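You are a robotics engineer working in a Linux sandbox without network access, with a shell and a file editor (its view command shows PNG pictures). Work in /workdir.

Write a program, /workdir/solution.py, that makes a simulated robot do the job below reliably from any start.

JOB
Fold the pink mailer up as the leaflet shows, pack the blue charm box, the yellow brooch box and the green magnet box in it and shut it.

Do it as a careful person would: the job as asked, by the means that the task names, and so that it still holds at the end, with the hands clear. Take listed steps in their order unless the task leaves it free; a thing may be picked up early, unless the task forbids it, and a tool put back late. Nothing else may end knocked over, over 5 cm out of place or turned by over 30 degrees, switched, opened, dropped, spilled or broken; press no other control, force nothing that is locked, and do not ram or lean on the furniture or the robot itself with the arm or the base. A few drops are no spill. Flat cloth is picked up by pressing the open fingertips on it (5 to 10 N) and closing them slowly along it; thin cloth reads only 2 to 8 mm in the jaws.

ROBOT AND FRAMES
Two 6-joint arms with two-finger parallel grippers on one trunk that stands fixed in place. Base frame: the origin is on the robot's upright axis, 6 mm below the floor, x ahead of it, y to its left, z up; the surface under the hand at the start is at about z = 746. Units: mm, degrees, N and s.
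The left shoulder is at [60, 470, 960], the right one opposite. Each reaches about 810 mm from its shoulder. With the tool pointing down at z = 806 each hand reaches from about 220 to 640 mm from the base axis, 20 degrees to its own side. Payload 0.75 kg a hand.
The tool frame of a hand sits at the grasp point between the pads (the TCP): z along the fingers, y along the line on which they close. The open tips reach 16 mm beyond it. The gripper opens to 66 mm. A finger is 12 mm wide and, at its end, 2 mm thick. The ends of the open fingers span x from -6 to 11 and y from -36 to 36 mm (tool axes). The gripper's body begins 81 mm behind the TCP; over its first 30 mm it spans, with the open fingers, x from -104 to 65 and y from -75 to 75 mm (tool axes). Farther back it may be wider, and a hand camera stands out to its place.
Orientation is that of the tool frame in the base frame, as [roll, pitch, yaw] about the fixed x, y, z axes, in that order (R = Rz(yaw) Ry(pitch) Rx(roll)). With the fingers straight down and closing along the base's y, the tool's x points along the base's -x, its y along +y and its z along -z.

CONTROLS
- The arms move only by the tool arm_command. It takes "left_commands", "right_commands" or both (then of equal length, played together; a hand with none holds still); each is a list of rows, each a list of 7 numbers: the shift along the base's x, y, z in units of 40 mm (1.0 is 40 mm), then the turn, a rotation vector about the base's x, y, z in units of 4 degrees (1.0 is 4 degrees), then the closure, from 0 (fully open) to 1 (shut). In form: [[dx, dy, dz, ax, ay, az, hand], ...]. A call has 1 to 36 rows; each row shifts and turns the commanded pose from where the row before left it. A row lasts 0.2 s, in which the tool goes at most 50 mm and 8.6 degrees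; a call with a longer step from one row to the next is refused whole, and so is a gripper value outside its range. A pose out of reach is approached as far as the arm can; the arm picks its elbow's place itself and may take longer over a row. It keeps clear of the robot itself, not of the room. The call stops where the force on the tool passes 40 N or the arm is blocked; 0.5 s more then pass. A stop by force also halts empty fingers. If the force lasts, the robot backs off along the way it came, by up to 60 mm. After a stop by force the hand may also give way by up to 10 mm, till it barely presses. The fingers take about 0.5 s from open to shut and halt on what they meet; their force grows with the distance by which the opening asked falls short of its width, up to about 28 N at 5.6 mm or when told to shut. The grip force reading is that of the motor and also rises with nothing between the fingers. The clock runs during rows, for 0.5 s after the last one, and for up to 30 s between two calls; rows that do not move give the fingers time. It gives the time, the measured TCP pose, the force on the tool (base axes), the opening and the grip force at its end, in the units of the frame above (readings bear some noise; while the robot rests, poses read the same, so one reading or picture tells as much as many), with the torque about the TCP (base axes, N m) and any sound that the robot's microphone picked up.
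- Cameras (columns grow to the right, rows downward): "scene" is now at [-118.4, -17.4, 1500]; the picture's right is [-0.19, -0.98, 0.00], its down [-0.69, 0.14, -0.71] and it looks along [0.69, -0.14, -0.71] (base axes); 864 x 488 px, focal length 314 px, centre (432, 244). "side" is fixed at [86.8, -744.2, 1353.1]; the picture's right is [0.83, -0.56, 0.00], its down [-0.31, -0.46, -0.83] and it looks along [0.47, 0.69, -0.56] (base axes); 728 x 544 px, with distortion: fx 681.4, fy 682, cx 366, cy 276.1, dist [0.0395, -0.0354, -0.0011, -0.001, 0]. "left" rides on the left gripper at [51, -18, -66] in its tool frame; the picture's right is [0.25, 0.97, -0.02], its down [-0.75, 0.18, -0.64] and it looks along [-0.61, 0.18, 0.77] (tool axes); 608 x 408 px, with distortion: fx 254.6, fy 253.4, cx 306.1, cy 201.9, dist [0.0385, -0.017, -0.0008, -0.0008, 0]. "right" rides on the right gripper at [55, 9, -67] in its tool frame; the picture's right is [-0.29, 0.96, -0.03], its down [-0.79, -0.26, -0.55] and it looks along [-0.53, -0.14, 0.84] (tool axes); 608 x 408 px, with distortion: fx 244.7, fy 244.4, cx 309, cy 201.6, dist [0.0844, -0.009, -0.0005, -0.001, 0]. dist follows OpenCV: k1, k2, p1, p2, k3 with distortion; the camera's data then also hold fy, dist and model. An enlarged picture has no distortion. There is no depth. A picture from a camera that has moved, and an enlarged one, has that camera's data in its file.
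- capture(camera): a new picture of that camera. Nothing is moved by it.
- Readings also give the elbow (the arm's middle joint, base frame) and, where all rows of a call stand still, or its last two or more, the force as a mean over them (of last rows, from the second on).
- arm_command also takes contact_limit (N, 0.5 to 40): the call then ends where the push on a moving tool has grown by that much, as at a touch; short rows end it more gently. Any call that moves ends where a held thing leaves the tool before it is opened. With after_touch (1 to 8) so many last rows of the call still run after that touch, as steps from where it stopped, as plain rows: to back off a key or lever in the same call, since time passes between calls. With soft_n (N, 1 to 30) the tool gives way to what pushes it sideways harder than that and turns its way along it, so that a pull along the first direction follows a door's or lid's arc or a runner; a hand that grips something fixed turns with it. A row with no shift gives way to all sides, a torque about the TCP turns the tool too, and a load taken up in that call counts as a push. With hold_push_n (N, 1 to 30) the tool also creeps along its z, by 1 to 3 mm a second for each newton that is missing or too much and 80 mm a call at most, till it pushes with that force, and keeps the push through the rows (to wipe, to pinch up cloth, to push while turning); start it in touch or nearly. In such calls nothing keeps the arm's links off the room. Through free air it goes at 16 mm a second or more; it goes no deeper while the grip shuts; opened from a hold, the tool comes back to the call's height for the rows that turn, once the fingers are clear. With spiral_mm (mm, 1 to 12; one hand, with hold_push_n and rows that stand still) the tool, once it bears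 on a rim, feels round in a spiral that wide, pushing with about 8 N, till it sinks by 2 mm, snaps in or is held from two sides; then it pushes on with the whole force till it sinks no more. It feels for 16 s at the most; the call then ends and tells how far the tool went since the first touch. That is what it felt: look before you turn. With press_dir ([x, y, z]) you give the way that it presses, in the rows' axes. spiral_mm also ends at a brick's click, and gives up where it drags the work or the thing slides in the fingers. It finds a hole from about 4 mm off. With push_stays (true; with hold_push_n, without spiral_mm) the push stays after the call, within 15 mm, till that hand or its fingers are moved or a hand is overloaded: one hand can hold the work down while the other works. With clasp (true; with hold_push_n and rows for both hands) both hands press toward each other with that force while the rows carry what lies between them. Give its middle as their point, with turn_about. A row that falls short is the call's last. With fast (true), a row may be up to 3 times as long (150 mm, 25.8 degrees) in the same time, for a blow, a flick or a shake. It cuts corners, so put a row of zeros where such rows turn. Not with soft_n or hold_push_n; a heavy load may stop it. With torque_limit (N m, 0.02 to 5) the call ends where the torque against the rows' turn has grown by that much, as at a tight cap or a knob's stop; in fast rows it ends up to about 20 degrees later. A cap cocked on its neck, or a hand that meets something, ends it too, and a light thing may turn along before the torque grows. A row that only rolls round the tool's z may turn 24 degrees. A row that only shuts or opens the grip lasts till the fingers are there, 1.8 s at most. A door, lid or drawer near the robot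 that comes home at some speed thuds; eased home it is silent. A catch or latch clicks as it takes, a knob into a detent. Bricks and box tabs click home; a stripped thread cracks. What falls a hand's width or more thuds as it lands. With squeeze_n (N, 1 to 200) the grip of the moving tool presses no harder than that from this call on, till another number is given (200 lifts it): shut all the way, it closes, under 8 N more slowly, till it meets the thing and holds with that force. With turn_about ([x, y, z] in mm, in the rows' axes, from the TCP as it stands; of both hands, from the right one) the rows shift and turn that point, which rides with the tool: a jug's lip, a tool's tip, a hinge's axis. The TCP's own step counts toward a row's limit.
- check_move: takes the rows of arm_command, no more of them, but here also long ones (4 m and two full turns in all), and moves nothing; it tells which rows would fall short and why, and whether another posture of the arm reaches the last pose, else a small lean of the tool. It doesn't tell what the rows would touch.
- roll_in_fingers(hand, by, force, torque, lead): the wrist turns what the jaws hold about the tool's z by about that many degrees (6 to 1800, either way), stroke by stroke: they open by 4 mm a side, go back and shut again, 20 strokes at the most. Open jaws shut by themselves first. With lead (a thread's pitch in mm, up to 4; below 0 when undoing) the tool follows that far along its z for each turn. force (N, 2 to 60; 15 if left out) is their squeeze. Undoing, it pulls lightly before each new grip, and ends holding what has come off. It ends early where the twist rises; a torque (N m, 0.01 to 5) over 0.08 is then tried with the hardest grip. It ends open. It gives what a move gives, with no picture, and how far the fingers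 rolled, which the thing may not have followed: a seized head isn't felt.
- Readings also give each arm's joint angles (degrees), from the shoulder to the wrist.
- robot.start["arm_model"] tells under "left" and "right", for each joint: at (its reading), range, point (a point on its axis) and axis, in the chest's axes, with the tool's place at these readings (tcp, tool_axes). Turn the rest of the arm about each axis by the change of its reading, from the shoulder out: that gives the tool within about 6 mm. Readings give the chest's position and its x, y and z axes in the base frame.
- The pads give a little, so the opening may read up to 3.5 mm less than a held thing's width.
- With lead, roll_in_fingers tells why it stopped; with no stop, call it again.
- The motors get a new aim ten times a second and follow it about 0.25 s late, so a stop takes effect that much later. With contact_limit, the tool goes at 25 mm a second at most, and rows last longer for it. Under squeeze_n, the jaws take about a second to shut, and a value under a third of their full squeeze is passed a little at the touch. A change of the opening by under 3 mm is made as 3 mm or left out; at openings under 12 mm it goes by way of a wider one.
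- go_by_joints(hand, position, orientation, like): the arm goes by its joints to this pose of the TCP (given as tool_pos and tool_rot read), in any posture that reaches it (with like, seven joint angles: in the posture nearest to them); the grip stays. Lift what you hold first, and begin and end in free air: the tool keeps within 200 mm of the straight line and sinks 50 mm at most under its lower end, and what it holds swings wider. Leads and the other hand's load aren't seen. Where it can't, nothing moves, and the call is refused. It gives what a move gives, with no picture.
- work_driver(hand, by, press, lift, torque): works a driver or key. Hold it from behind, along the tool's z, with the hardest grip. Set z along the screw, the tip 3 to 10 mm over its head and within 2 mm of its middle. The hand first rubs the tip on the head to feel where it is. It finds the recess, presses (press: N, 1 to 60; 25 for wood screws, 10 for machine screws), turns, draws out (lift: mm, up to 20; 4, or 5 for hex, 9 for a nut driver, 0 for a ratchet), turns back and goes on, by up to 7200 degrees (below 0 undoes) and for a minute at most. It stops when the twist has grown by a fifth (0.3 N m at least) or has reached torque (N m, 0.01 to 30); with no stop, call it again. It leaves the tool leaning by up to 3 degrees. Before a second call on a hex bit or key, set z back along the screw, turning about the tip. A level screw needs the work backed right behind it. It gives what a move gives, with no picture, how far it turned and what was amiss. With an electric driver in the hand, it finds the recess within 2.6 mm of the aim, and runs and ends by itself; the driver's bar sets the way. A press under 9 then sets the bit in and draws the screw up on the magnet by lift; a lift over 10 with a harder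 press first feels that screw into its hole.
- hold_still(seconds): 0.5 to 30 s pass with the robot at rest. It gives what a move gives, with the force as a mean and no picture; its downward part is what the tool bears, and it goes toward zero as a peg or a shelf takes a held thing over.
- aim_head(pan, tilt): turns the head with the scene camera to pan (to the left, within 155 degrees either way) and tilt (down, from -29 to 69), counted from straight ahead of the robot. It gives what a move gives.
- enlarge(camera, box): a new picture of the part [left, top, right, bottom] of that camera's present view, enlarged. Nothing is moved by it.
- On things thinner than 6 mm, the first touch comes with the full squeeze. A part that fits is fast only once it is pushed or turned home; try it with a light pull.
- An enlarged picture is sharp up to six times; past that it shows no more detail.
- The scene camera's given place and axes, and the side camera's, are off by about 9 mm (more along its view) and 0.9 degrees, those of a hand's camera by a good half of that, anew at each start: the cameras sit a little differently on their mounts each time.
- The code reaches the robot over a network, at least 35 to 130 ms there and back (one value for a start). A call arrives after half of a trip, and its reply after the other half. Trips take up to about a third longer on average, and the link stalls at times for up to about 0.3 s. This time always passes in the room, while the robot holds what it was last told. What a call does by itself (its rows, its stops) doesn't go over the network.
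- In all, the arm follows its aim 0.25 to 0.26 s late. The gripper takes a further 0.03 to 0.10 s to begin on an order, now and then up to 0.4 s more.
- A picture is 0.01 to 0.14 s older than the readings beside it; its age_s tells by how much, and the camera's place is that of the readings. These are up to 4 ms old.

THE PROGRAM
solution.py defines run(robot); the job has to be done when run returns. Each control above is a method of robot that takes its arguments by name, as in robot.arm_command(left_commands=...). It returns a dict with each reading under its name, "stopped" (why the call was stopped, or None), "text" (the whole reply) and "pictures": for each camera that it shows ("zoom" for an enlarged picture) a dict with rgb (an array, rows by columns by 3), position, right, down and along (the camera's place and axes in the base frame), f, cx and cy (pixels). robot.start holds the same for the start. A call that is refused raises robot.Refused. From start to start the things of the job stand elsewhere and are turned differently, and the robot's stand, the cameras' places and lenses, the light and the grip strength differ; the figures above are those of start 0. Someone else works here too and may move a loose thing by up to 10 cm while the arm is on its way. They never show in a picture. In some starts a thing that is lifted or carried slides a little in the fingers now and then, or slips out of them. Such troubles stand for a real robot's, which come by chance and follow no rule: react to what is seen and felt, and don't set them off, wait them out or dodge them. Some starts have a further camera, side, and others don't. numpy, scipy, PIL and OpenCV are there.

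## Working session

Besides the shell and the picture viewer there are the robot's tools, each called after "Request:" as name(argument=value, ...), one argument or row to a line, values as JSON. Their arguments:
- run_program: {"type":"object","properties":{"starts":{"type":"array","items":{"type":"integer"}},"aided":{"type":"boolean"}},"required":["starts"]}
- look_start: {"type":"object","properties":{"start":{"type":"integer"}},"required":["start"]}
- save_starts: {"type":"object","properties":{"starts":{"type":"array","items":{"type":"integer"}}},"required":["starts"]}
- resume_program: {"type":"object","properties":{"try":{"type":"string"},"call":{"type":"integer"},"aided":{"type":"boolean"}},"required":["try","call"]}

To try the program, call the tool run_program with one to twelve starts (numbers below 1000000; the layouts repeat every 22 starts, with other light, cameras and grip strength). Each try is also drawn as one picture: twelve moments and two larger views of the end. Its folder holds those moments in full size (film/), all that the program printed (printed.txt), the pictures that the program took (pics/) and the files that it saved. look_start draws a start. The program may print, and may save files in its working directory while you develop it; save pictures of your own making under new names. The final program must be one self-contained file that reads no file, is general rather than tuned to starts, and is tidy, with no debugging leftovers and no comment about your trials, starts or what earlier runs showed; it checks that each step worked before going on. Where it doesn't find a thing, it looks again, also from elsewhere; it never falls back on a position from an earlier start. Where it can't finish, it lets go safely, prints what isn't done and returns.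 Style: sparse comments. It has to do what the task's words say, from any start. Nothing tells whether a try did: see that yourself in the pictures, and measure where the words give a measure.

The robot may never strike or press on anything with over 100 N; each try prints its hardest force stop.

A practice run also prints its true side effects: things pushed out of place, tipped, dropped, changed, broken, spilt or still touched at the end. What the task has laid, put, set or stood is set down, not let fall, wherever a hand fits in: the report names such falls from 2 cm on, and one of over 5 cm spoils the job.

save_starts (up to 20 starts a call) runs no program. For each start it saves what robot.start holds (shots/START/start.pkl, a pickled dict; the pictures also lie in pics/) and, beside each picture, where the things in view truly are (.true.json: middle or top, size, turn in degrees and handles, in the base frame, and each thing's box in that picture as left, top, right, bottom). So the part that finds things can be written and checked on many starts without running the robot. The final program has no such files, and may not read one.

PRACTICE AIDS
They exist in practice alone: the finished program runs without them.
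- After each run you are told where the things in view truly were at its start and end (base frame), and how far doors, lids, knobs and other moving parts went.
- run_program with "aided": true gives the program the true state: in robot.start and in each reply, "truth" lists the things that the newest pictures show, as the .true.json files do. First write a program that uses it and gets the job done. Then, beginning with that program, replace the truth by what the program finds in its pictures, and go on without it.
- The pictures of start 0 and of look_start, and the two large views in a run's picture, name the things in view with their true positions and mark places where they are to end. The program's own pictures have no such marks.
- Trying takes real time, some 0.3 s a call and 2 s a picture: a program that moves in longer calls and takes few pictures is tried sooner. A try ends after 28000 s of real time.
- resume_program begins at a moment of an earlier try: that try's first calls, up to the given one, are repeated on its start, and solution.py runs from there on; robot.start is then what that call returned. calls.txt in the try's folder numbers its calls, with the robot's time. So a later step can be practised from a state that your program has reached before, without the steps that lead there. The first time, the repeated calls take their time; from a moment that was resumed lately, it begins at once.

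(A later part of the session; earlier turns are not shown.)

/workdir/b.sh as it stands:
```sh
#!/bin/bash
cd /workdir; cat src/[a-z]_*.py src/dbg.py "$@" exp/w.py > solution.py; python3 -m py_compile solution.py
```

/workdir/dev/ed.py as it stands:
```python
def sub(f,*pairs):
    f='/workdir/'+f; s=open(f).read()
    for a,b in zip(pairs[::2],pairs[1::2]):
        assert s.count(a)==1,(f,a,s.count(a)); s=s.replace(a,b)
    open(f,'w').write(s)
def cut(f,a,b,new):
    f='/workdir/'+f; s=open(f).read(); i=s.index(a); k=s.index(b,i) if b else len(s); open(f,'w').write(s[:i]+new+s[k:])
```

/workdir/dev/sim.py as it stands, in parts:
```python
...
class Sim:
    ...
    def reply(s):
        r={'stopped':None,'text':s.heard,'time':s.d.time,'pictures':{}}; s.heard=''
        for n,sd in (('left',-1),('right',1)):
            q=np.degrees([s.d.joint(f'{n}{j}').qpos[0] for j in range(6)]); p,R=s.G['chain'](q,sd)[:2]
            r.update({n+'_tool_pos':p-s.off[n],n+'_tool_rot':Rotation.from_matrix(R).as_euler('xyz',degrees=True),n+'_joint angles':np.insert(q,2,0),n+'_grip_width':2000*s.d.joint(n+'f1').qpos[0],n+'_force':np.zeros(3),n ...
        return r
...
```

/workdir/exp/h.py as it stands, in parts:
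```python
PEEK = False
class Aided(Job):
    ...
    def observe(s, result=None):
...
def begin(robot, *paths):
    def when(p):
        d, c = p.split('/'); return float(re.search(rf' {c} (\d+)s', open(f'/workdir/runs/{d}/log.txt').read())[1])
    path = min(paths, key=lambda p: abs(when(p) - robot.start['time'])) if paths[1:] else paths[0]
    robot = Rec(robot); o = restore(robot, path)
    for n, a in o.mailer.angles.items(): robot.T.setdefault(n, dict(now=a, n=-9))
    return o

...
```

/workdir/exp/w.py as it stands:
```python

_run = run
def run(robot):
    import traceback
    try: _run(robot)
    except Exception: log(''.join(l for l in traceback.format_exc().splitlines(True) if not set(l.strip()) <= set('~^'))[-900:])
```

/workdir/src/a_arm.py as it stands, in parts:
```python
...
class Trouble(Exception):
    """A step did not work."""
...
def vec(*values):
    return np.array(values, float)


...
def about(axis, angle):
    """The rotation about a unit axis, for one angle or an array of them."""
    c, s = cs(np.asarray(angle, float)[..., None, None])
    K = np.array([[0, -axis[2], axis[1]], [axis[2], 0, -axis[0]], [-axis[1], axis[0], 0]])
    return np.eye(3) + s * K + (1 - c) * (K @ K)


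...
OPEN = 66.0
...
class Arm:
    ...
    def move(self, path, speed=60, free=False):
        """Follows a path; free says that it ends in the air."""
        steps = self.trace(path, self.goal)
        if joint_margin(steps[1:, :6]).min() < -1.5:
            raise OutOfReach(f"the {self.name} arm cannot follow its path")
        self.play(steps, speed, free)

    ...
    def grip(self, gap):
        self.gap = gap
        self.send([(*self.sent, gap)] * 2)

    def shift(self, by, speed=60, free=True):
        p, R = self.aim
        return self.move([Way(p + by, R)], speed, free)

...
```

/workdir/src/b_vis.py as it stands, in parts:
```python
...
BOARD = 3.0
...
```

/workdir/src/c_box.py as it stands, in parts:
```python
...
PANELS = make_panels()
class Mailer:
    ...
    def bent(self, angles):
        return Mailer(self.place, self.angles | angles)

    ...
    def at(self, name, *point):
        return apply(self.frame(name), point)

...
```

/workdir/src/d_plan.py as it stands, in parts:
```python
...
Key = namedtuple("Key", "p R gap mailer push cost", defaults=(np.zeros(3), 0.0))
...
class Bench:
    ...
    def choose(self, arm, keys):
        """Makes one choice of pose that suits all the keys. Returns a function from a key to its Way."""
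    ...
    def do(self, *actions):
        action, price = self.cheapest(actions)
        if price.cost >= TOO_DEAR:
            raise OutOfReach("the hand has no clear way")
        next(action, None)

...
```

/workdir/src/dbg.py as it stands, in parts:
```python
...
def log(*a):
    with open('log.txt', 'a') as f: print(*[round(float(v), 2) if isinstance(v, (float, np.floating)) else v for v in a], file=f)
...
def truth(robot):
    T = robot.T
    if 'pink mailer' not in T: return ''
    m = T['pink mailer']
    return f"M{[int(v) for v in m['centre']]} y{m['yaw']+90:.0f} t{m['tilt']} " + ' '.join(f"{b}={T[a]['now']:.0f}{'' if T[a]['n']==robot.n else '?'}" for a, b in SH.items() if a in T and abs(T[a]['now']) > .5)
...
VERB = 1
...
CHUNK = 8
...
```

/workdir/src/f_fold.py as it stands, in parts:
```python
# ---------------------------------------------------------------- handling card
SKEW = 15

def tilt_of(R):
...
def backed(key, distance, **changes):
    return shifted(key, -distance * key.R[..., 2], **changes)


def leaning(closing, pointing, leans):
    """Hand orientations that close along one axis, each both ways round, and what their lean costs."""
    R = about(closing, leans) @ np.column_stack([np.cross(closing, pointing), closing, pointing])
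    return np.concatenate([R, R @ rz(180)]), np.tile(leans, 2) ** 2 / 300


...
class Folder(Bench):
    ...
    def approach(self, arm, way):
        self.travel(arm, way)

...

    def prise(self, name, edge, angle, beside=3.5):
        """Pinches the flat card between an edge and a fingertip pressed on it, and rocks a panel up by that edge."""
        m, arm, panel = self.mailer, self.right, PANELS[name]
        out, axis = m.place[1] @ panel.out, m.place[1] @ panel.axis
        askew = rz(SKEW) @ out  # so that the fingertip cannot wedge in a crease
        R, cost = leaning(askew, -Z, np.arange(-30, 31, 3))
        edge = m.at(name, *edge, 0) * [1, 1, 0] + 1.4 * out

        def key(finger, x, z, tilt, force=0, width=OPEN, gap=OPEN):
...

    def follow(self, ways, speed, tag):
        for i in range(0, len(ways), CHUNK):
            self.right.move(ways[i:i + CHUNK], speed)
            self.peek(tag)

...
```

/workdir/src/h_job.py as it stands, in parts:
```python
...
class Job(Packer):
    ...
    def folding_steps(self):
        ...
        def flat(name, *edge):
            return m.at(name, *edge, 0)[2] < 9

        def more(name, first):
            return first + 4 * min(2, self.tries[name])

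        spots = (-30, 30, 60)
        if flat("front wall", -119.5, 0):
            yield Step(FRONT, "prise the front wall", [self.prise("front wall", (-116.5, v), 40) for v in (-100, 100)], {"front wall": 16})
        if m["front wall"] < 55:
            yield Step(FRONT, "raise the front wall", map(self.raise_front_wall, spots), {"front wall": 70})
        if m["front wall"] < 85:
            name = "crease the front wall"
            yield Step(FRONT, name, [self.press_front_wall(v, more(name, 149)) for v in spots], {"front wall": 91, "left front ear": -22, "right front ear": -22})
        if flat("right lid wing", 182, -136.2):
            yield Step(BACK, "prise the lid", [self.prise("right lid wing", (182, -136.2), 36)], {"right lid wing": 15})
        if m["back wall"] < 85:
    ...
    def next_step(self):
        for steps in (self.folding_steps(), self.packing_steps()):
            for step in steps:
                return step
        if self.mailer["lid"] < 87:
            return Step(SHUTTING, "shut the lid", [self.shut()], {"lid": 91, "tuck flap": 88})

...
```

```bash
cd /workdir && cat $(ls -d runs/* | tail -1)/log.txt | grep -v 'plan r' | grep -v '\] 6[56]\.[0-9] 0\.[0-9] \[.*, -\?1\?[0-9]\.[0-9]\] wall -\?0.0'
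```

```text
TRY 7 M[407, -212, 747] y3 t0 tuck=1? Rfe=2? Rbe=-1? Rw=1?
      [ 8. -0.] [-57.    7.5] 64.5 0.1 [2.5, 0.5, 10.9] wall 0.0
      [8.1 0. ] [-58.7   2.5] 65.8 0.0 [1.2, -1.1, 23.7] wall 0.0
      [-13.1   3.2] [-53.6   2.6] 39.5 2.0 [-2.0, -3.6, 13.8] wall 0.0
      [-12.    8.7] [-51.2   2.8] 38.7 0.2 [-2.8, -1.8, 13.6] wall 0.0
TRY 5 M[408, -212, 747] y3 t0 tuck=1? Rbe=-1? Rw=1?
      [-13.4   2.9] [-55.    2.4] 40.6 3.2 [0.0, -0.3, 11.5] wall 0.0
      [-14.6   8.9] [-55.2   3. ] 40.0 1.6 [-2.5, -1.1, 12.6] wall 0.0
TRY 3.5 M[408, -212, 747] y3 t0 tuck=1? Rbe=-1? Rw=1?
      [4.2 0.2] [-60.6   7.5] 64.2 0.0 [3.4, 1.5, 11.8] wall 0.0
      [4.2 0.4] [-62.2   2.3] 65.4 0.3 [-0.2, 1.5, 21.5] wall 0.0
      [-0.7  4. ] [-60.9   2.7] 59.2 9.6 [-9.1, -6.3, 17.3] wall 3.3
      [-13.4   9.7] [-58.1   2.9] 44.2 1.4 [-1.6, -1.9, 11.9] wall 0.0
TRY 2 M[408, -212, 747] y3 t0 tuck=1? Rbe=-1? Rw=1?
      [-0.7  3.8] [-62.    2.8] 60.3 8.8 [-5.8, -4.5, 14.5] wall 3.3
      [-13.9   9.2] [-58.4   2.9] 44.0 2.3 [0.0, 0.3, 9.5] wall 0.0
TRY 2.5 M[408, -212, 747] y3 t0 tuck=1? Rbe=-1? Rw=1?
      [ 3.4 -0.1] [-61.7   7.4] 64.6 0.1 [2.9, 1.2, 11.0] wall 0.0
      [ 3.8 -0.1] [-63.1   2.7] 65.9 0.0 [4.9, 3.3, 22.3] wall 0.0
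      [-0.7  3.9] [-61.2   3.2] 59.5 9.4 [-7.5, -5.3, 16.5] wall 3.1
      [-24.1  29.7] [-60.1   4.7] 42.9 0.1 [-4.8, -2.2, 11.8] wall 0.0
M[408, -212, 747] y3 t0 tuck=1? Rbe=-1? Rw=1?
```

```bash
cd /workdir && sed -i 's/if VERB > 1: log(.     ., vec(\*tip(1))/if VERB > 1 and arm.squeeze < 200: log("     ", vec(*tip(1))/' src/f_fold.py && cat > exp/e1.py <<'E'
def run(robot):
    global CHUNK, VERB, PEEK, SKEW; VERB = 2; CHUNK = 99
    j = begin(robot, '056_start22/c55')
    for SKEW, beside, a in ((15, 7, 11), (-15, 5, 11), (15, 3.5, 11), (-15, 2, 11), (15, 4.5, 40)):
        log('TRY', beside, truth(j.robot))
        j.do(j.prise('front wall', (-116.5, -100), a, beside))
    log(truth(j.robot))
    j.do(j.prise('right inner wall', (0, -224.3), 40)); log(truth(j.robot))
    j.do(j.prise('right lid wing', (182, -136.2), 36)); j.observe({'front wall': 15, 'right inner wall': 15, 'right lid wing': 15})
E
./b.sh exp/h.py exp/e1.py
```

```text
(no output)
```

Request:
resume_program(
  try="056_start22",
  call=55,
  aided=true,
)

```text
start 22: the program ran to its end; ended at 308 s after 73 calls; force stops 0; side effects: mailer left inner is still touched; picture: runs/065_start22/film.png
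truly, at the start (base frame, mm): pink mailer middle [407.0, -212.0, 747.0], turned -87.0 degrees; blue charm box middle [514.0, 93.0, 759.0], turned -51.0 degrees; pink mailer inside top [411.0, -212.0, 749.0], turned -87.0 degrees; yellow brooch box middle [340.0, 71.0, 759.0], turned -22.0 degrees; green magnet box middle [420.0, 90.0, 759.0], turned 131.0 degrees; white order tray middle [423.0, 79.0, 752.0], turned -85.0 degrees; pink mailer left inner wall middle [397.0, -18.0, 747.0], turned to 0.0 degrees (shut 90.0, open 0.0); pink mailer left wall top middle [398.0, -52.0, 747.0], turned to 0.0 degrees (shut 90.0, open 0.0); pink mailer left outer wall middle [400.0, -87.0, 747.0], turned to -0.0 degrees (shut 90.0, open 0.0); pink mailer front wall middle [320.0, -217.0, 747.0], turned to 0.0 degrees (shut 90.0, open 0.0); pink mailer left front ear middle [314.0, -102.0, 747.0], turned to -0.0 degrees (shut 90.0, open 0.0); apple doll arm middle [542.0, 261.0, 767.0], turned -87.0 degrees; pink mailer left back ear middle [487.0, -92.0, 747.0], turned to 0.0 degrees (shut 90.0, open 0.0); pink mailer right front ear middle [327.0, -332.0, 747.0], turned to -0.0 degrees (shut 90.0, open 0.0); pink mailer back wall middle [495.0, -207.0, 747.0], turned to -0.0 degrees (shut 90.0, open 0.0); pink mailer right outer wall middle [414.0, -337.0, 747.0], turned to -0.0 degrees (shut 90.0, open 0.0)
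truly, at the end (base frame, mm): pink mailer middle [409.0, -212.0, 747.0], turned -86.0 degrees; blue charm box middle [514.0, 93.0, 759.0], turned -51.0 degrees; pink mailer inside top [413.0, -211.0, 749.0], turned -86.0 degrees; yellow brooch box middle [340.0, 71.0, 759.0], turned -22.0 degrees; green magnet box middle [420.0, 90.0, 759.0], turned 131.0 degrees; pink mailer left inner wall middle [396.0, -18.0, 747.0], turned to 0.5 degrees (shut 90.0, open 0.0); pink mailer left wall top middle [399.0, -52.0, 747.0], turned to -0.4 degrees (shut 90.0, open 0.0); pink mailer left outer wall middle [401.0, -87.0, 747.0], turned to -0.0 degrees (shut 90.0, open 0.0); white order tray middle [423.0, 79.0, 752.0], turned -85.0 degrees; pink mailer left front ear middle [315.0, -102.0, 747.0], turned to 0.0 degrees (shut 90.0, open 0.0); pink mailer left back ear middle [488.0, -91.0, 747.0], turned to 0.0 degrees (shut 90.0, open 0.0); pink mailer left lid wing middle [577.0, -95.0, 747.0], turned to 0.0 degrees (shut 90.0, open 0.0); pink mailer front wall middle [321.0, -217.0, 747.0], turned to 0.0 degrees (shut 90.0, open 0.0); pink mailer back wall middle [497.0, -206.0, 747.0], turned to -0.0 degrees (shut 90.0, open 0.0); pink mailer lid middle [583.0, -200.0, 747.0], turned to 0.0 degrees (shut 90.0, open 0.0); pink mailer right inner wall middle [421.0, -404.0, 756.0], turned to 15.5 degrees (shut 90.0, open 0.0)
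truly, parts that move: pink mailer left inner wall turns from 90 (shut) to 0 (open) degrees: 0 at the start, 0 to 0.5 on the way, 0.5 at the end; pink mailer left wall top turns from 90 (shut) to 0 (open) degrees: 0 at the start, -0.5 to 0 on the way, -0.4 at the end; pink mailer left outer wall turns from 90 (shut) to 0 (open) degrees: -0 at the start, -0.1 to -0 on the way, -0 at the end; pink mailer front wall turns from 90 (shut) to 0 (open) degrees: 0 at the start, 0 to 10.4 on the way, 0 at the end; pink mailer left front ear turns from 90 (shut) to 0 (open) degrees: -0 at the start, -0 to -0 on the way, 0 at the end; pink mailer left back ear turns from 90 (shut) to 0 (open) degrees: 0 at the start, 0 to 0 on the way, 0 at the end; pink mailer right front ear turns from 90 (shut) to 0 (open) degrees: -0 at the start, -0.9 to 12.6 on the way, 0 at the end; pink mailer back wall turns from 90 (shut) to 0 (open) degrees: -0 at the start, -0 to -0 on the way, -0 at the end
```

```bash
cd /workdir && cat $(ls -d runs/* | tail -1)/log.txt | grep -v 'plan r'
```

```text
TRY 7 M[407, -212, 747] y3 t0 tuck=1? Rfe=2? Rbe=-1? Rw=1?
      [-0.5  4.2] [-54.8   2.6] 53.3 7.9 [-11.1, -5.9, 21.1] wall 1.5
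      [-1.4 12.2] [-54.8   3.6] 53.1 9.1 [-12.7, -6.1, 24.0] wall 7.8
TRY 5 M[408, -212, 747] y3 t0 tuck=1? Rbe=-1? Rw=1?
      [0.2 3.8] [-58.4   2.7] 57.6 8.5 [-10.0, -4.4, 19.5] wall 2.9
      [-0.9 11.7] [-58.7   2.8] 57.4 8.7 [-11.6, -4.9, 20.7] wall 10.4
TRY 3.5 M[408, -212, 747] y3 t0 tuck=1? Rbe=-1? Rw=1?
      [-0.9  3.8] [-58.4   2.6] 56.5 8.6 [-10.1, -4.5, 19.2] wall 1.6
      [-2.  12.1] [-58.6   3.1] 56.3 8.9 [-11.8, -4.6, 21.3] wall 8.2
TRY 2 M[409, -212, 747] y4 t0 tuck=1? Rbe=-1? Rw=1?
      [-1.8  3.5] [-63.    2.2] 60.2 9.1 [-8.0, -4.3, 15.7] wall 3.3
      [-3.1 11.5] [-63.3   2.7] 59.8 8.2 [-8.5, -5.3, 16.8] wall 10.1
TRY 4.5 M[409, -212, 747] y4 t0 tuck=1? Rbe=-1? Rw=1?
      [-2.6  3.8] [-56.6   2.6] 53.0 8.4 [-10.8, -4.6, 19.9] wall 1.0
      [-23.1  28. ] [-56.   4.] 39.8 0.1 [-8.5, -3.1, 13.1] wall 0.0
M[409, -212, 747] y4 t0 tuck=1? Rbe=-1? Rw=1?
      [-0.9  3.5] [-61.6   2.7] 59.7 9.4 [-4.9, -3.7, 9.5] wall 4.0
      [-14.1  39.5] [-62.9   4.6] 59.0 9.9 [-11.2, -8.1, 25.5] wall 39.5
M[409, -212, 747] y4 t0 tuck=1? Ri=16 Rw=1?
      [-3.3  3.2] [-63.5   2.9] 59.2 9.7 [-11.9, -4.2, 18.4] wall 2.7
      [-27.5  25.6] [-63.9   2.9] 41.9 0.1 [-13.0, -6.0, 16.8] wall 0.6
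  c128 308s/254 (411,-223) y5 Lfe=3 Lbe=-2 Rfe=6 Rbe=2 Ro=4 Ri=9 Rw=3 [Ri is 16]
```

```bash
cd /workdir && python3 - <<'E'
exec(open('dev/ed.py').read())
sub('src/f_fold.py',"SKEW = 15\n","")
cut('src/f_fold.py',"    def prise(self","    def follow(self",'''    def prise(self, name, edge, angle, spans=(OPEN,)):
        """Pinches the flat card between an edge and a fingertip pressed on it, and rocks a panel up by that edge.

        A first, narrower pinch only feels for the edge, so that the second one can reach well over a slit.
        """
        m, arm, panel = self.mailer, self.right, PANELS[name]
        out, axis = m.place[1] @ panel.out, m.place[1] @ panel.axis
        R, cost = leaning(out, -Z, np.arange(-30, 31, 3))
        edge = m.at(name, *edge, 0) * [1, 1, 0]

        def key(finger, x, z, tilt, force=0, gap=OPEN):
            T = about(axis, tilt)
            p = edge + out * x + z * Z - finger * T @ out * (gap + 1) / 2
            return Key(p, T @ R, gap, m.bent({name: max(tilt, m[name])}), -force * Z, 20 * cost)

        def tip(finger):
            p, Q = arm.pose
            p = p + finger * Q[:, 1] * np.sign(Q[:, 1] @ out) * (arm.width + 1) / 2 - edge
            return p @ out, p[2]

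        def go(speed, *keys, free=False):
            arm.move(map(pick, keys), speed, free)
            if VERB > 1 and not free: log('     ', vec(*tip(1)), vec(*tip(-1)), arm.width, arm.reply['right_finger_force'], arm.reply['right_force'], 'wall', self.robot.T.get(name, {}).get('now'))

        pick = yield from self.choose(arm, [key(1, 4, 45, -7), key(1, 4, 0, -7), backed(key(-1, -63, 5, angle), 25)]
                                      + [key(-1, -63, 3, tilt, 12) for tilt in np.linspace(angle, 0, 4)])
        self.approach(arm, pick(key(1, 4, 45, -7, 0, spans[0])))
        beside = 3.5
        for span in spans:
            go(40, key(1, beside, 20, -7, 0, span), free=True)
            for beside in beside + vec(0, 1.5, 4, 7):
                go(25, key(1, beside, 12, -7, 0, span), key(1, beside, 8, -7, 0, span), free=True)
                go(20, key(1, beside, 0, -7, 0, span), key(1, beside, 0, -7, 8, span))
                landed, table = tip(1)
                go(20, key(1, beside, table, -3, 8, span), key(-1, beside - span - 1, table + BOARD, 2, 11, span))
                x, card = tip(-1)
                if card > table + 1.3:
                    break
            level = np.degrees((table + 0.5 - card) / span)
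            for _ in range(3):
                go(20, key(-1, x, card, level, 8, span), key(-1, x, card, level, 12, span))
                if tip(1)[1] < table + 1.1:
                    break
                level -= np.degrees((tip(1)[1] - table - 0.4) / span)
            arm.squeeze = 10
            arm.grip(span - 14)
            if VERB > 1 or 1: log('      gripped', landed, vec(*tip(1)), vec(*tip(-1)))
            if span < OPEN:
                beside += tip(1)[0] + 1.5 - landed
                arm.grip(arm.width + 3)
                arm.shift(12 * Z)
        width = arm.width
        arm.grip(width - 3.5)
        rocking = [key(-1, x, card, level + tilt, 12 + tilt / 10, width)._replace(gap=arm.gap) for tilt in np.linspace(3, angle, 7)]
        go(2, rocking[0])
        go(50, *rocking[1:])
        arm.squeeze = 200
        loose = key(-1, x, card, level + angle)
        go(40, loose, backed(loose, 25))

''')
sub('src/h_job.py',"(-116.5, v), 40)","(-116.5, v), 40, (48, OPEN))")
E
cat > exp/e1.py <<'E'
def run(robot):
    global CHUNK, VERB, PEEK, SKEW; VERB = 2; CHUNK = 99
    j = begin(robot, '056_start22/c55', '063_start26/c63', '063_start32/c81')
    j.do(*j.next_step().actions)
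    log(truth(j.robot))
    j.do(j.prise('right inner wall', (0, -224.3), 40)); log(truth(j.robot))
    j.do(j.prise('right lid wing', (182, -136.2), 36)); j.observe({'front wall': 15, 'right inner wall': 15, 'right lid wing': 15})
E
./b.sh exp/h.py exp/e1.py
```

```text
(no output)
```

Request:
resume_program(
  try="063_start26",
  call=63,
  aided=true,
)

```text
start 26: the program ran to its end; ended at 197 s after 24 calls; force stops 1, the hardest at 49 N; side effects: mailer right inner is still touched; mailer left inner is still touched; picture: runs/066_start26/film.png
truly, at the start (base frame, mm): pink mailer middle [352.0, -175.0, 738.0], turned -107.0 degrees; blue charm box middle [356.0, 130.0, 749.0], turned -27.0 degrees; pink mailer inside top [356.0, -176.0, 739.0], turned -107.0 degrees; yellow brooch box middle [432.0, 106.0, 749.0], turned 86.0 degrees; green magnet box middle [269.0, 134.0, 749.0], turned 88.0 degrees; white order tray middle [344.0, 126.0, 742.0], turned -96.0 degrees; pink mailer left inner wall middle [410.0, 11.0, 738.0], turned to 0.0 degrees (shut 90.0, open 0.0); pink mailer back wall middle [436.0, -201.0, 738.0], turned to -0.0 degrees (shut 90.0, open 0.0); pink mailer left wall top middle [400.0, -22.0, 738.0], turned to 0.0 degrees (shut 90.0, open 0.0); pink mailer left front ear middle [304.0, -39.0, 738.0], turned to -0.0 degrees (shut 90.0, open 0.0); pink mailer front wall middle [268.0, -148.0, 738.0], turned to 0.0 degrees (shut 90.0, open 0.0); pink mailer left outer wall middle [389.0, -55.0, 738.0], turned to -0.0 degrees (shut 90.0, open 0.0); pink mailer right outer wall middle [314.0, -294.0, 738.0], turned to -0.0 degrees (shut 90.0, open 0.0); pink mailer right back ear middle [400.0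, -310.0, 738.0], turned to 0.0 degrees (shut 90.0, open 0.0); pink mailer left back ear middle [469.0, -91.0, 738.0], turned to 0.0 degrees (shut 90.0, open 0.0); pink mailer right front ear middle [235.0, -258.0, 738.0], turned to -0.0 degrees (shut 90.0, open 0.0)
truly, at the end (base frame, mm): pink mailer middle [368.0, -190.0, 738.0], turned -103.0 degrees; blue charm box middle [356.0, 130.0, 749.0], turned -27.0 degrees; pink mailer inside top [372.0, -191.0, 739.0], turned -103.0 degrees; yellow brooch box middle [432.0, 106.0, 749.0], turned 86.0 degrees; green magnet box middle [269.0, 134.0, 749.0], turned 88.0 degrees; pink mailer left inner wall middle [413.0, -1.0, 738.0], turned to 0.4 degrees (shut 90.0, open 0.0); pink mailer left wall top middle [405.0, -34.0, 738.0], turned to -0.1 degrees (shut 90.0, open 0.0); pink mailer right inner wall middle [324.0, -379.0, 738.0], turned to -0.0 degrees (shut 90.0, open 0.0); pink mailer right wall top middle [332.0, -345.0, 738.0], turned to -0.0 degrees (shut 90.0, open 0.0); pink mailer left outer wall middle [397.0, -68.0, 738.0], turned to -0.4 degrees (shut 90.0, open 0.0); pink mailer right outer wall middle [340.0, -311.0, 738.0], turned to 0.1 degrees (shut 90.0, open 0.0); pink mailer right front ear middle [259.0, -282.0, 745.0], turned to -0.1 degrees (shut 90.0, open 0.0); pink mailer left front ear middle [312.0, -58.0, 746.0], turned to 1.0 degrees (shut 90.0, open 0.0); pink mailer left back ear middle [479.0, -98.0, 739.0], turned to 0.0 degrees (shut 90.0, open 0.0); pink mailer right back ear middle [426.0, -321.0, 739.0], turned to -0.0 degrees (shut 90.0, open 0.0); white order tray middle [344.0, 126.0, 742.0], turned -96.0 degrees
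truly, parts that move: pink mailer left inner wall turns from 90 (shut) to 0 (open) degrees: 0 at the start, 0 to 8.6 on the way, 0.4 at the end; pink mailer back wall turns from 90 (shut) to 0 (open) degrees: -0 at the start, -0 to 0.1 on the way, 0.1 at the end; pink mailer left wall top turns from 90 (shut) to 0 (open) degrees: 0 at the start, -0.3 to 5.4 on the way, -0.1 at the end; pink mailer left front ear turns from 90 (shut) to 0 (open) degrees: -0 at the start, -1.5 to 6.9 on the way, 1 at the end; pink mailer front wall turns from 90 (shut) to 0 (open) degrees: 0 at the start, 0 to 36.9 on the way, 20.6 at the end; pink mailer left outer wall turns from 90 (shut) to 0 (open) degrees: -0 at the start, -14.6 to -0 on the way, -0.4 at the end; pink mailer right outer wall turns from 90 (shut) to 0 (open) degrees: -0 at the start, -0 to 0.4 on the way, 0.1 at the end; pink mailer right back ear turns from 90 (shut) to 0 (open) degrees: 0 at the start, 0 to 0 on the way, -0 at the end
```

```bash
cd /workdir && cat $(ls -d runs/* | tail -1)/log.txt | grep -v 'plan r'
```

```text
      [4.5 2.6] [-46.9   8.8] 50.8 0.0 [1.6, 0.5, 19.4] wall 0.0
      [4.8 7. ] [-47.    5.4] 50.8 0.0 [-4.4, -6.1, 17.8] wall 0.0
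      [4.9 2.6] [-47.2   5.2] 51.1 0.5 [0.5, 2.5, 16.2] wall 0.0
      gripped 4.51 [1.2 2.4] [-47.1   5. ]
      [1.6 2.6] [-64.4   9.7] 65.4 0.0 [0.1, 1.9, 13.1] wall 0.0
      [1.7 6.5] [-65.3   4.9] 66.0 0.1 [-4.0, -3.9, 14.1] wall 1.0
      [2.6 2.3] [-64.    4.7] 65.7 0.0 [3.2, 3.4, 19.3] wall 0.3
      gripped 1.61 [1.6 2.4] [-56.1   3.4]
      [1.1 5. ] [-56.5   2.7] 56.7 9.0 [-10.1, -5.5, 20.8] wall 2.5
      [-12.2  38.9] [-57.5   3.8] 56.4 8.1 [-16.5, -9.1, 27.7] wall 36.9
      [-15.5  62. ] [-67.1  19.8] 65.7 0.1 [3.7, 15.0, -11.0] wall 20.6
M[369, -187, 753] y-14 t1 F=21 Lfe=7 Lo=-15 Lt=5 Li=9 Ri=1?
   ! 23 ['stopped in row 7 (right hand): the force on the tool passed its limit at 49 N (the readings are from after the stop); the comman
   stop [0.0, -0.1, 3.4] [-0.5, -0.6, 7.5]
ecent call last):
  File "solution.py", line 1819, in run
    try: _run(robot)
  File "solution.py", line 1813, in run
    j.do(j.prise('right inner wall', (0, -224.3), 40)); log(truth(j.robot))
  File "solution.py", line 879, in do
    next(action, None)
  File "solution.py", line 1226, in prise
    go(20, key(1, beside, 0, -7, 0, span), key(1, beside, 0, -7, 8, span))
  File "solution.py", line 1215, in go
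    arm.move(map(pick, keys), speed, free)
  File "solution.py", line 234, in move
    self.play(steps, speed, free)
  File "solution.py", line 256, in play
    self.send(commands + commands[-1:])
  File "solution.py", line 283, in send
    raise Trouble(f"the {self.name} arm was {why}")
<run_path>.Trouble: the right arm was stopped in row 7 (right hand): the force on the tool passed its limit at 49 N (the readings are from after the stop); the commanded pose is now the measured one
```

```bash
cd /workdir && python3 - <<'E'
exec(open('dev/ed.py').read())
cut('src/f_fold.py',"        beside = 3.5\n        for span","        go(2, rocking[0])",'''        beside, slack, table = 3.5, 12, None
        for span in spans:
            go(40, key(1, beside, 20, -7, 0, span), free=True)
            for beside in beside + vec(0, 1.5, 4, 7):
                go(25, key(1, beside, 13, -7, 0, span), key(1, beside, 9, -7, 0, span), free=True)
                if table is None:
                    go(20, key(1, beside, 3, -7, 0, span), key(1, beside, 3, -7, 8, span))
                    table = tip(1)[1]
                else:
                    go(20, key(1, beside, table + 1, -7, 0, span))
                go(20, key(1, beside, table, -7, 8, span))
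                landed, table = tip(1)
                go(20, key(1, beside, table, -3, 8, span), key(-1, beside - span - 1, table + BOARD, 2, 11, span))
                x, card = tip(-1)
                if card > table + 1.3:
                    break
                table = None
            else:
                raise Trouble(f"the edge of the {name} cannot be felt")
            level = np.degrees((table + 0.9 - card) / span)
            for _ in range(4):
                go(20, key(-1, x, card, level, 8, span), key(-1, x, card, level, 12, span))
                if abs(low := table + 0.8 - tip(1)[1]) < 0.5:
                    break
                level += np.degrees(low / span)
            arm.squeeze = 10
            arm.grip(span - slack)
            if VERB > 1 or 1: log('      gripped', table, landed, vec(*tip(1)), x, vec(*tip(-1)))
            if span < OPEN:
                beside, slack = beside + tip(1)[0] + 1.5 - landed, 6
                arm.grip(arm.width + 3)
                arm.shift(12 * Z)
        rocking = [key(-1, x, card, level + tilt, 12 + tilt / 10, arm.width)._replace(gap=arm.gap)
                   for tilt in np.linspace(3, angle, 7)]
''')
sub('src/f_fold.py',"""        go(50, *rocking[1:])
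""","""        go(50, *rocking[1:])
        log('      rocked', arm.width, arm.reply['right_finger_force'], np.int_(arm.reply['right_force']))
""")
E
./b.sh exp/h.py exp/e1.py
```

```text
(no output)
```

Request:
resume_program(
  try="063_start26",
  call=63,
  aided=true,
)

```text
start 26: the program ran to its end; ended at 254 s after 45 calls; force stops 0; side effects: mailer left inner is still touched; picture: runs/067_start26/film.png
truly, at the start (base frame, mm): pink mailer middle [352.0, -175.0, 738.0], turned -107.0 degrees; blue charm box middle [356.0, 130.0, 749.0], turned -27.0 degrees; pink mailer inside top [356.0, -176.0, 739.0], turned -107.0 degrees; yellow brooch box middle [432.0, 106.0, 749.0], turned 86.0 degrees; green magnet box middle [269.0, 134.0, 749.0], turned 88.0 degrees; white order tray middle [344.0, 126.0, 742.0], turned -96.0 degrees; pink mailer left inner wall middle [410.0, 11.0, 738.0], turned to 0.0 degrees (shut 90.0, open 0.0); pink mailer back wall middle [436.0, -201.0, 738.0], turned to -0.0 degrees (shut 90.0, open 0.0); pink mailer left wall top middle [400.0, -22.0, 738.0], turned to 0.0 degrees (shut 90.0, open 0.0); pink mailer left front ear middle [304.0, -39.0, 738.0], turned to -0.0 degrees (shut 90.0, open 0.0); pink mailer front wall middle [268.0, -148.0, 738.0], turned to 0.0 degrees (shut 90.0, open 0.0); pink mailer left outer wall middle [389.0, -55.0, 738.0], turned to -0.0 degrees (shut 90.0, open 0.0); pink mailer right outer wall middle [314.0, -294.0, 738.0], turned to -0.0 degrees (shut 90.0, open 0.0); pink mailer right back ear middle [400.0, -310.0, 738.0], turned to 0.0 degrees (shut 90.0, open 0.0); pink mailer left back ear middle [469.0, -91.0, 738.0], turned to 0.0 degrees (shut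 90.0, open 0.0); pink mailer right front ear middle [235.0, -258.0, 738.0], turned to -0.0 degrees (shut 90.0, open 0.0)
truly, at the end (base frame, mm): pink mailer middle [352.0, -182.0, 738.0], turned -108.0 degrees; blue charm box middle [356.0, 130.0, 749.0], turned -27.0 degrees; pink mailer inside top [356.0, -183.0, 739.0], turned -108.0 degrees; yellow brooch box middle [432.0, 106.0, 749.0], turned 86.0 degrees; green magnet box middle [269.0, 134.0, 749.0], turned 88.0 degrees; pink mailer left inner wall middle [413.0, 2.0, 738.0], turned to 0.4 degrees (shut 90.0, open 0.0); pink mailer left wall top middle [402.0, -30.0, 738.0], turned to -0.3 degrees (shut 90.0, open 0.0); pink mailer left outer wall middle [391.0, -63.0, 738.0], turned to -0.0 degrees (shut 90.0, open 0.0); pink mailer left front ear middle [306.0, -45.0, 740.0], turned to 1.0 degrees (shut 90.0, open 0.0); pink mailer left back ear middle [471.0, -100.0, 738.0], turned to 0.0 degrees (shut 90.0, open 0.0); white order tray middle [344.0, 126.0, 742.0], turned -96.0 degrees; pink mailer left lid wing middle [551.0, -137.0, 738.0], turned to 0.0 degrees (shut 90.0, open 0.0); pink mailer front wall middle [269.0, -154.0, 740.0], turned to 4.0 degrees (shut 90.0, open 0.0); pink mailer back wall middle [436.0, -210.0, 738.0], turned to -0.0 degrees (shut 90.0, open 0.0); pink mailer lid middle [518.0, -237.0, 738.0], turned to 0.0 degrees (shut 90.0, open 0.0); pink mailer right back ear middle [398.0, -318.0, 738.0], turned to 0.1 degrees (shut 90.0, open 0.0)
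truly, parts that move: pink mailer left inner wall turns from 90 (shut) to 0 (open) degrees: 0 at the start, 0 to 0.4 on the way, 0.4 at the end; pink mailer back wall turns from 90 (shut) to 0 (open) degrees: -0 at the start, -0 to -0 on the way, -0 at the end; pink mailer left wall top turns from 90 (shut) to 0 (open) degrees: 0 at the start, -0.4 to 0 on the way, -0.3 at the end; pink mailer left front ear turns from 90 (shut) to 0 (open) degrees: -0 at the start, -0 to 1 on the way, 1 at the end; pink mailer front wall turns from 90 (shut) to 0 (open) degrees: 0 at the start, 0 to 4 on the way, 4 at the end; pink mailer left outer wall turns from 90 (shut) to 0 (open) degrees: -0 at the start, -0 to -0 on the way, -0 at the end; pink mailer right outer wall turns from 90 (shut) to 0 (open) degrees: -0 at the start, -0 to -0 on the way, 0 at the end; pink mailer right back ear turns from 90 (shut) to 0 (open) degrees: 0 at the start, 0 to 0.1 on the way, 0.1 at the end
```

```bash
cd /workdir && cat $(ls -d runs/* | tail -1)/log.txt | grep -v 'plan r\|^  File\|^    [a-z]'
```

```text
      [4.6 2.5] [-46.5   8.3] 50.5 0.2 [3.4, 7.4, 11.2] wall 0.0
      [4.8 2.5] [-46.7   8.3] 50.8 0.1 [2.4, 6.2, 12.3] wall 0.0
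      [4.8 6.6] [-47.    5.2] 50.8 0.0 [-5.6, -5.3, 15.0] wall 0.0
      [5.3 3.1] [-46.8   5.2] 51.1 0.7 [2.0, 2.5, 20.6] wall 0.0
      gripped 2.53 4.8 [1.5 3.1] -47.0 [-46.6   5.3]
      [1.8 4.4] [-64.7  12.6] 66.0 1.2 [-2.8, -6.0, 4.0] wall -0.0
      [2.1 2.7] [-63.5  10. ] 65.1 0.1 [1.2, 0.5, 12.3] wall -0.0
      [2.2 7.1] [-64.1   5.1] 65.4 0.0 [-5.8, -5.4, 17.4] wall 0.0
      [2.6 3.6] [-64.4   5.5] 66.0 0.4 [4.0, 1.2, 23.9] wall 0.0
      gripped 2.69 2.13 [1.3 3.5] -64.15 [-64.2   5.4]
      [1.3 6.6] [-64.2   5. ] 64.5 9.7 [-6.3, -8.7, 19.1] wall 3.3
      [-18.9  41.5] [-65.7   5.5] 58.0 0.0 [-8.5, -7.5, 24.1] wall 4.0
      rocked 58.0 0.0 [-8 -7 24]
      [-26.7  64.8] [-78.7  23.1] 65.7 0.0 [7.7, 8.5, -6.0] wall 4.0
M[352, -182, 738] y-18 t0 F=4 Lfe=1 Ri=1?
      [5.2 0.1] [-61.1   7.5] 65.7 0.0 [2.5, -0.6, 1.6] wall -0.0
      [ 5.3 -0.1] [-61.3   7.5] 66.0 0.2 [-1.0, -1.7, 22.7] wall -0.0
      [4.3 5.2] [-61.7   2.7] 65.1 0.0 [-10.2, -6.0, 17.7] wall 0.1
      [4.9 0.8] [-61.8   2.5] 65.7 0.1 [-1.7, 1.7, 20.0] wall 0.1
      gripped -0.07 5.31 [0.2 0.7] -61.71 [-60.9   2.7]
      [0.1 4.1] [-60.4   2.6] 59.5 9.3 [-11.7, -3.7, 23.6] wall 3.7
      [-14.2  40. ] [-60.8   3.4] 58.3 8.5 [-13.1, -10.7, 30.4] wall 39.6
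      rocked 58.3 8.5 [-13 -10  30]
      [-25.9  62.6] [-78.5  21.1] 66.0 0.1 [-2.6, -2.1, -5.7] wall 15.4
M[352, -182, 738] y-18 t0 F=4? Lfe=1 Ri=15
      [5.8 0.1] [-60.4   7.8] 65.7 0.0 [2.9, 1.6, 12.1] wall 0.0
      [5.8 0.1] [-60.5   7.8] 65.7 0.1 [-4.4, -0.1, 16.4] wall 0.0
      [4.5 5.4] [-61.3   2.9] 64.8 0.1 [-15.1, -6.7, 20.7] wall 0.1
      [5.1 0.5] [-61.3   2.7] 65.4 0.0 [-0.5, 0.6, 19.6] wall 0.1
      gripped 0.05 5.79 [-0.3  0.2] -61.3 [-61.3   2.8]
      [-0.5  4. ] [-61.3   2.7] 59.8 9.0 [-13.9, -5.5, 20.8] wall 4.2
      [-12.7  35.7] [-61.4   3.5] 57.4 6.8 [-16.9, -10.4, 25.2] wall 40.2
      rocked 57.4 6.8 [-16 -10  25]
      [-20.3  59.9] [-75.5  21.9] 66.0 0.1 [-1.8, -2.0, -3.8] wall 15.5
  c108 254s/150 (338,-181) y-19 F=3 Lfe=2 Lbe=-2 Rfe=3 Rbe=-2 Ri=14 Rw=15
```

```bash
cd /workdir && python3 - <<'E'
exec(open('dev/ed.py').read())
sub('src/f_fold.py',"""        go(2, rocking[0])
        go(50, *rocking[1:])
""","""        go(4, *rocking)
""","if VERB > 1 and not free:","if VERB > 2 and not free:")
E
cat > exp/e1.py <<'E'
def run(robot):
    global CHUNK, VERB, PEEK, SKEW; VERB = 2; CHUNK = 99
    j = begin(robot, '056_start22/c55', '063_start26/c63', '063_start32/c81')
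    j.do(*j.next_step().actions)
    log(truth(j.robot))
E
./b.sh exp/h.py exp/e1.py
```

```text
(no output)
```

Request:
resume_program(
  try="063_start26",
  call=63,
  aided=true,
)

```text
start 26: the program ran to its end; ended at 188 s after 20 calls; force stops 0; side effects: mailer left inner is still touched; picture: runs/068_start26/film.png
truly, at the start (base frame, mm): pink mailer middle [352.0, -175.0, 738.0], turned -107.0 degrees; blue charm box middle [356.0, 130.0, 749.0], turned -27.0 degrees; pink mailer inside top [356.0, -176.0, 739.0], turned -107.0 degrees; yellow brooch box middle [432.0, 106.0, 749.0], turned 86.0 degrees; green magnet box middle [269.0, 134.0, 749.0], turned 88.0 degrees; white order tray middle [344.0, 126.0, 742.0], turned -96.0 degrees; pink mailer left inner wall middle [410.0, 11.0, 738.0], turned to 0.0 degrees (shut 90.0, open 0.0); pink mailer back wall middle [436.0, -201.0, 738.0], turned to -0.0 degrees (shut 90.0, open 0.0); pink mailer left wall top middle [400.0, -22.0, 738.0], turned to 0.0 degrees (shut 90.0, open 0.0); pink mailer left front ear middle [304.0, -39.0, 738.0], turned to -0.0 degrees (shut 90.0, open 0.0); pink mailer front wall middle [268.0, -148.0, 738.0], turned to 0.0 degrees (shut 90.0, open 0.0); pink mailer left outer wall middle [389.0, -55.0, 738.0], turned to -0.0 degrees (shut 90.0, open 0.0); pink mailer right outer wall middle [314.0, -294.0, 738.0], turned to -0.0 degrees (shut 90.0, open 0.0); pink mailer right back ear middle [400.0, -310.0, 738.0], turned to 0.0 degrees (shut 90.0, open 0.0); pink mailer left back ear middle [469.0, -91.0, 738.0], turned to 0.0 degrees (shut 90.0, open 0.0); pink mailer right front ear middle [235.0, -258.0, 738.0], turned to -0.0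 degrees (shut 90.0, open 0.0)
truly, at the end (base frame, mm): pink mailer middle [352.0, -182.0, 738.0], turned -108.0 degrees; blue charm box middle [356.0, 130.0, 749.0], turned -27.0 degrees; pink mailer inside top [356.0, -183.0, 739.0], turned -108.0 degrees; yellow brooch box middle [432.0, 106.0, 749.0], turned 86.0 degrees; green magnet box middle [269.0, 134.0, 749.0], turned 88.0 degrees; pink mailer left inner wall middle [413.0, 2.0, 738.0], turned to 0.4 degrees (shut 90.0, open 0.0); pink mailer left wall top middle [402.0, -30.0, 738.0], turned to -0.3 degrees (shut 90.0, open 0.0); pink mailer left front ear middle [307.0, -46.0, 747.0], turned to 1.3 degrees (shut 90.0, open 0.0); pink mailer left outer wall middle [391.0, -63.0, 738.0], turned to -0.0 degrees (shut 90.0, open 0.0); pink mailer front wall middle [270.0, -155.0, 747.0], turned to 16.5 degrees (shut 90.0, open 0.0); pink mailer left back ear middle [470.0, -100.0, 738.0], turned to 0.1 degrees (shut 90.0, open 0.0); white order tray middle [344.0, 126.0, 742.0], turned -96.0 degrees; pink mailer back wall middle [436.0, -210.0, 738.0], turned to -0.0 degrees (shut 90.0, open 0.0); pink mailer left lid wing middle [551.0, -137.0, 738.0], turned to 0.1 degrees (shut 90.0, open 0.0); pink mailer right front ear middle [235.0, -264.0, 746.0], turned to 0.0 degrees (shut 90.0, open 0.0); pink mailer right outer wall middle [313.0, -300.0, 738.0], turned to -0.0 degrees (shut 90.0, open 0.0)
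truly, parts that move: pink mailer left inner wall turns from 90 (shut) to 0 (open) degrees: 0 at the start, 0 to 0.4 on the way, 0.4 at the end; pink mailer back wall turns from 90 (shut) to 0 (open) degrees: -0 at the start, -0 to -0 on the way, -0 at the end; pink mailer left wall top turns from 90 (shut) to 0 (open) degrees: 0 at the start, -0.3 to 0 on the way, -0.3 at the end; pink mailer left front ear turns from 90 (shut) to 0 (open) degrees: -0 at the start, -0 to 1.9 on the way, 1.3 at the end; pink mailer front wall turns from 90 (shut) to 0 (open) degrees: 0 at the start, 0 to 41.3 on the way, 16.5 at the end; pink mailer left outer wall turns from 90 (shut) to 0 (open) degrees: -0 at the start, -0 to 0.1 on the way, -0 at the end; pink mailer right outer wall turns from 90 (shut) to 0 (open) degrees: -0 at the start, -0 to -0 on the way, -0 at the end; pink mailer right back ear turns from 90 (shut) to 0 (open) degrees: 0 at the start, 0 to 0 on the way, 0 at the end
```

```bash
cd /workdir && cat $(ls -d runs/* | tail -1)/log.txt | grep -v '^  File\|^    [a-z]'
```

```text
   plan r 25@-125:41 25@-125:69[1/7 q2=33] 46@-54:38 46@-54:38 35@-64:41 27@-82:38 24@-109:48
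      gripped 2.43 3.92 [1.3 3.5] -47.59 [-47.7   5.2]
      gripped 2.33 2.96 [1.6 2.9] -63.58 [-62.6   5.1]
      rocked 61.1 3.5 [-11  -9  26]
M[352, -182, 738] y-18 t0 F=16 Lfe=1 Ri=1?
```

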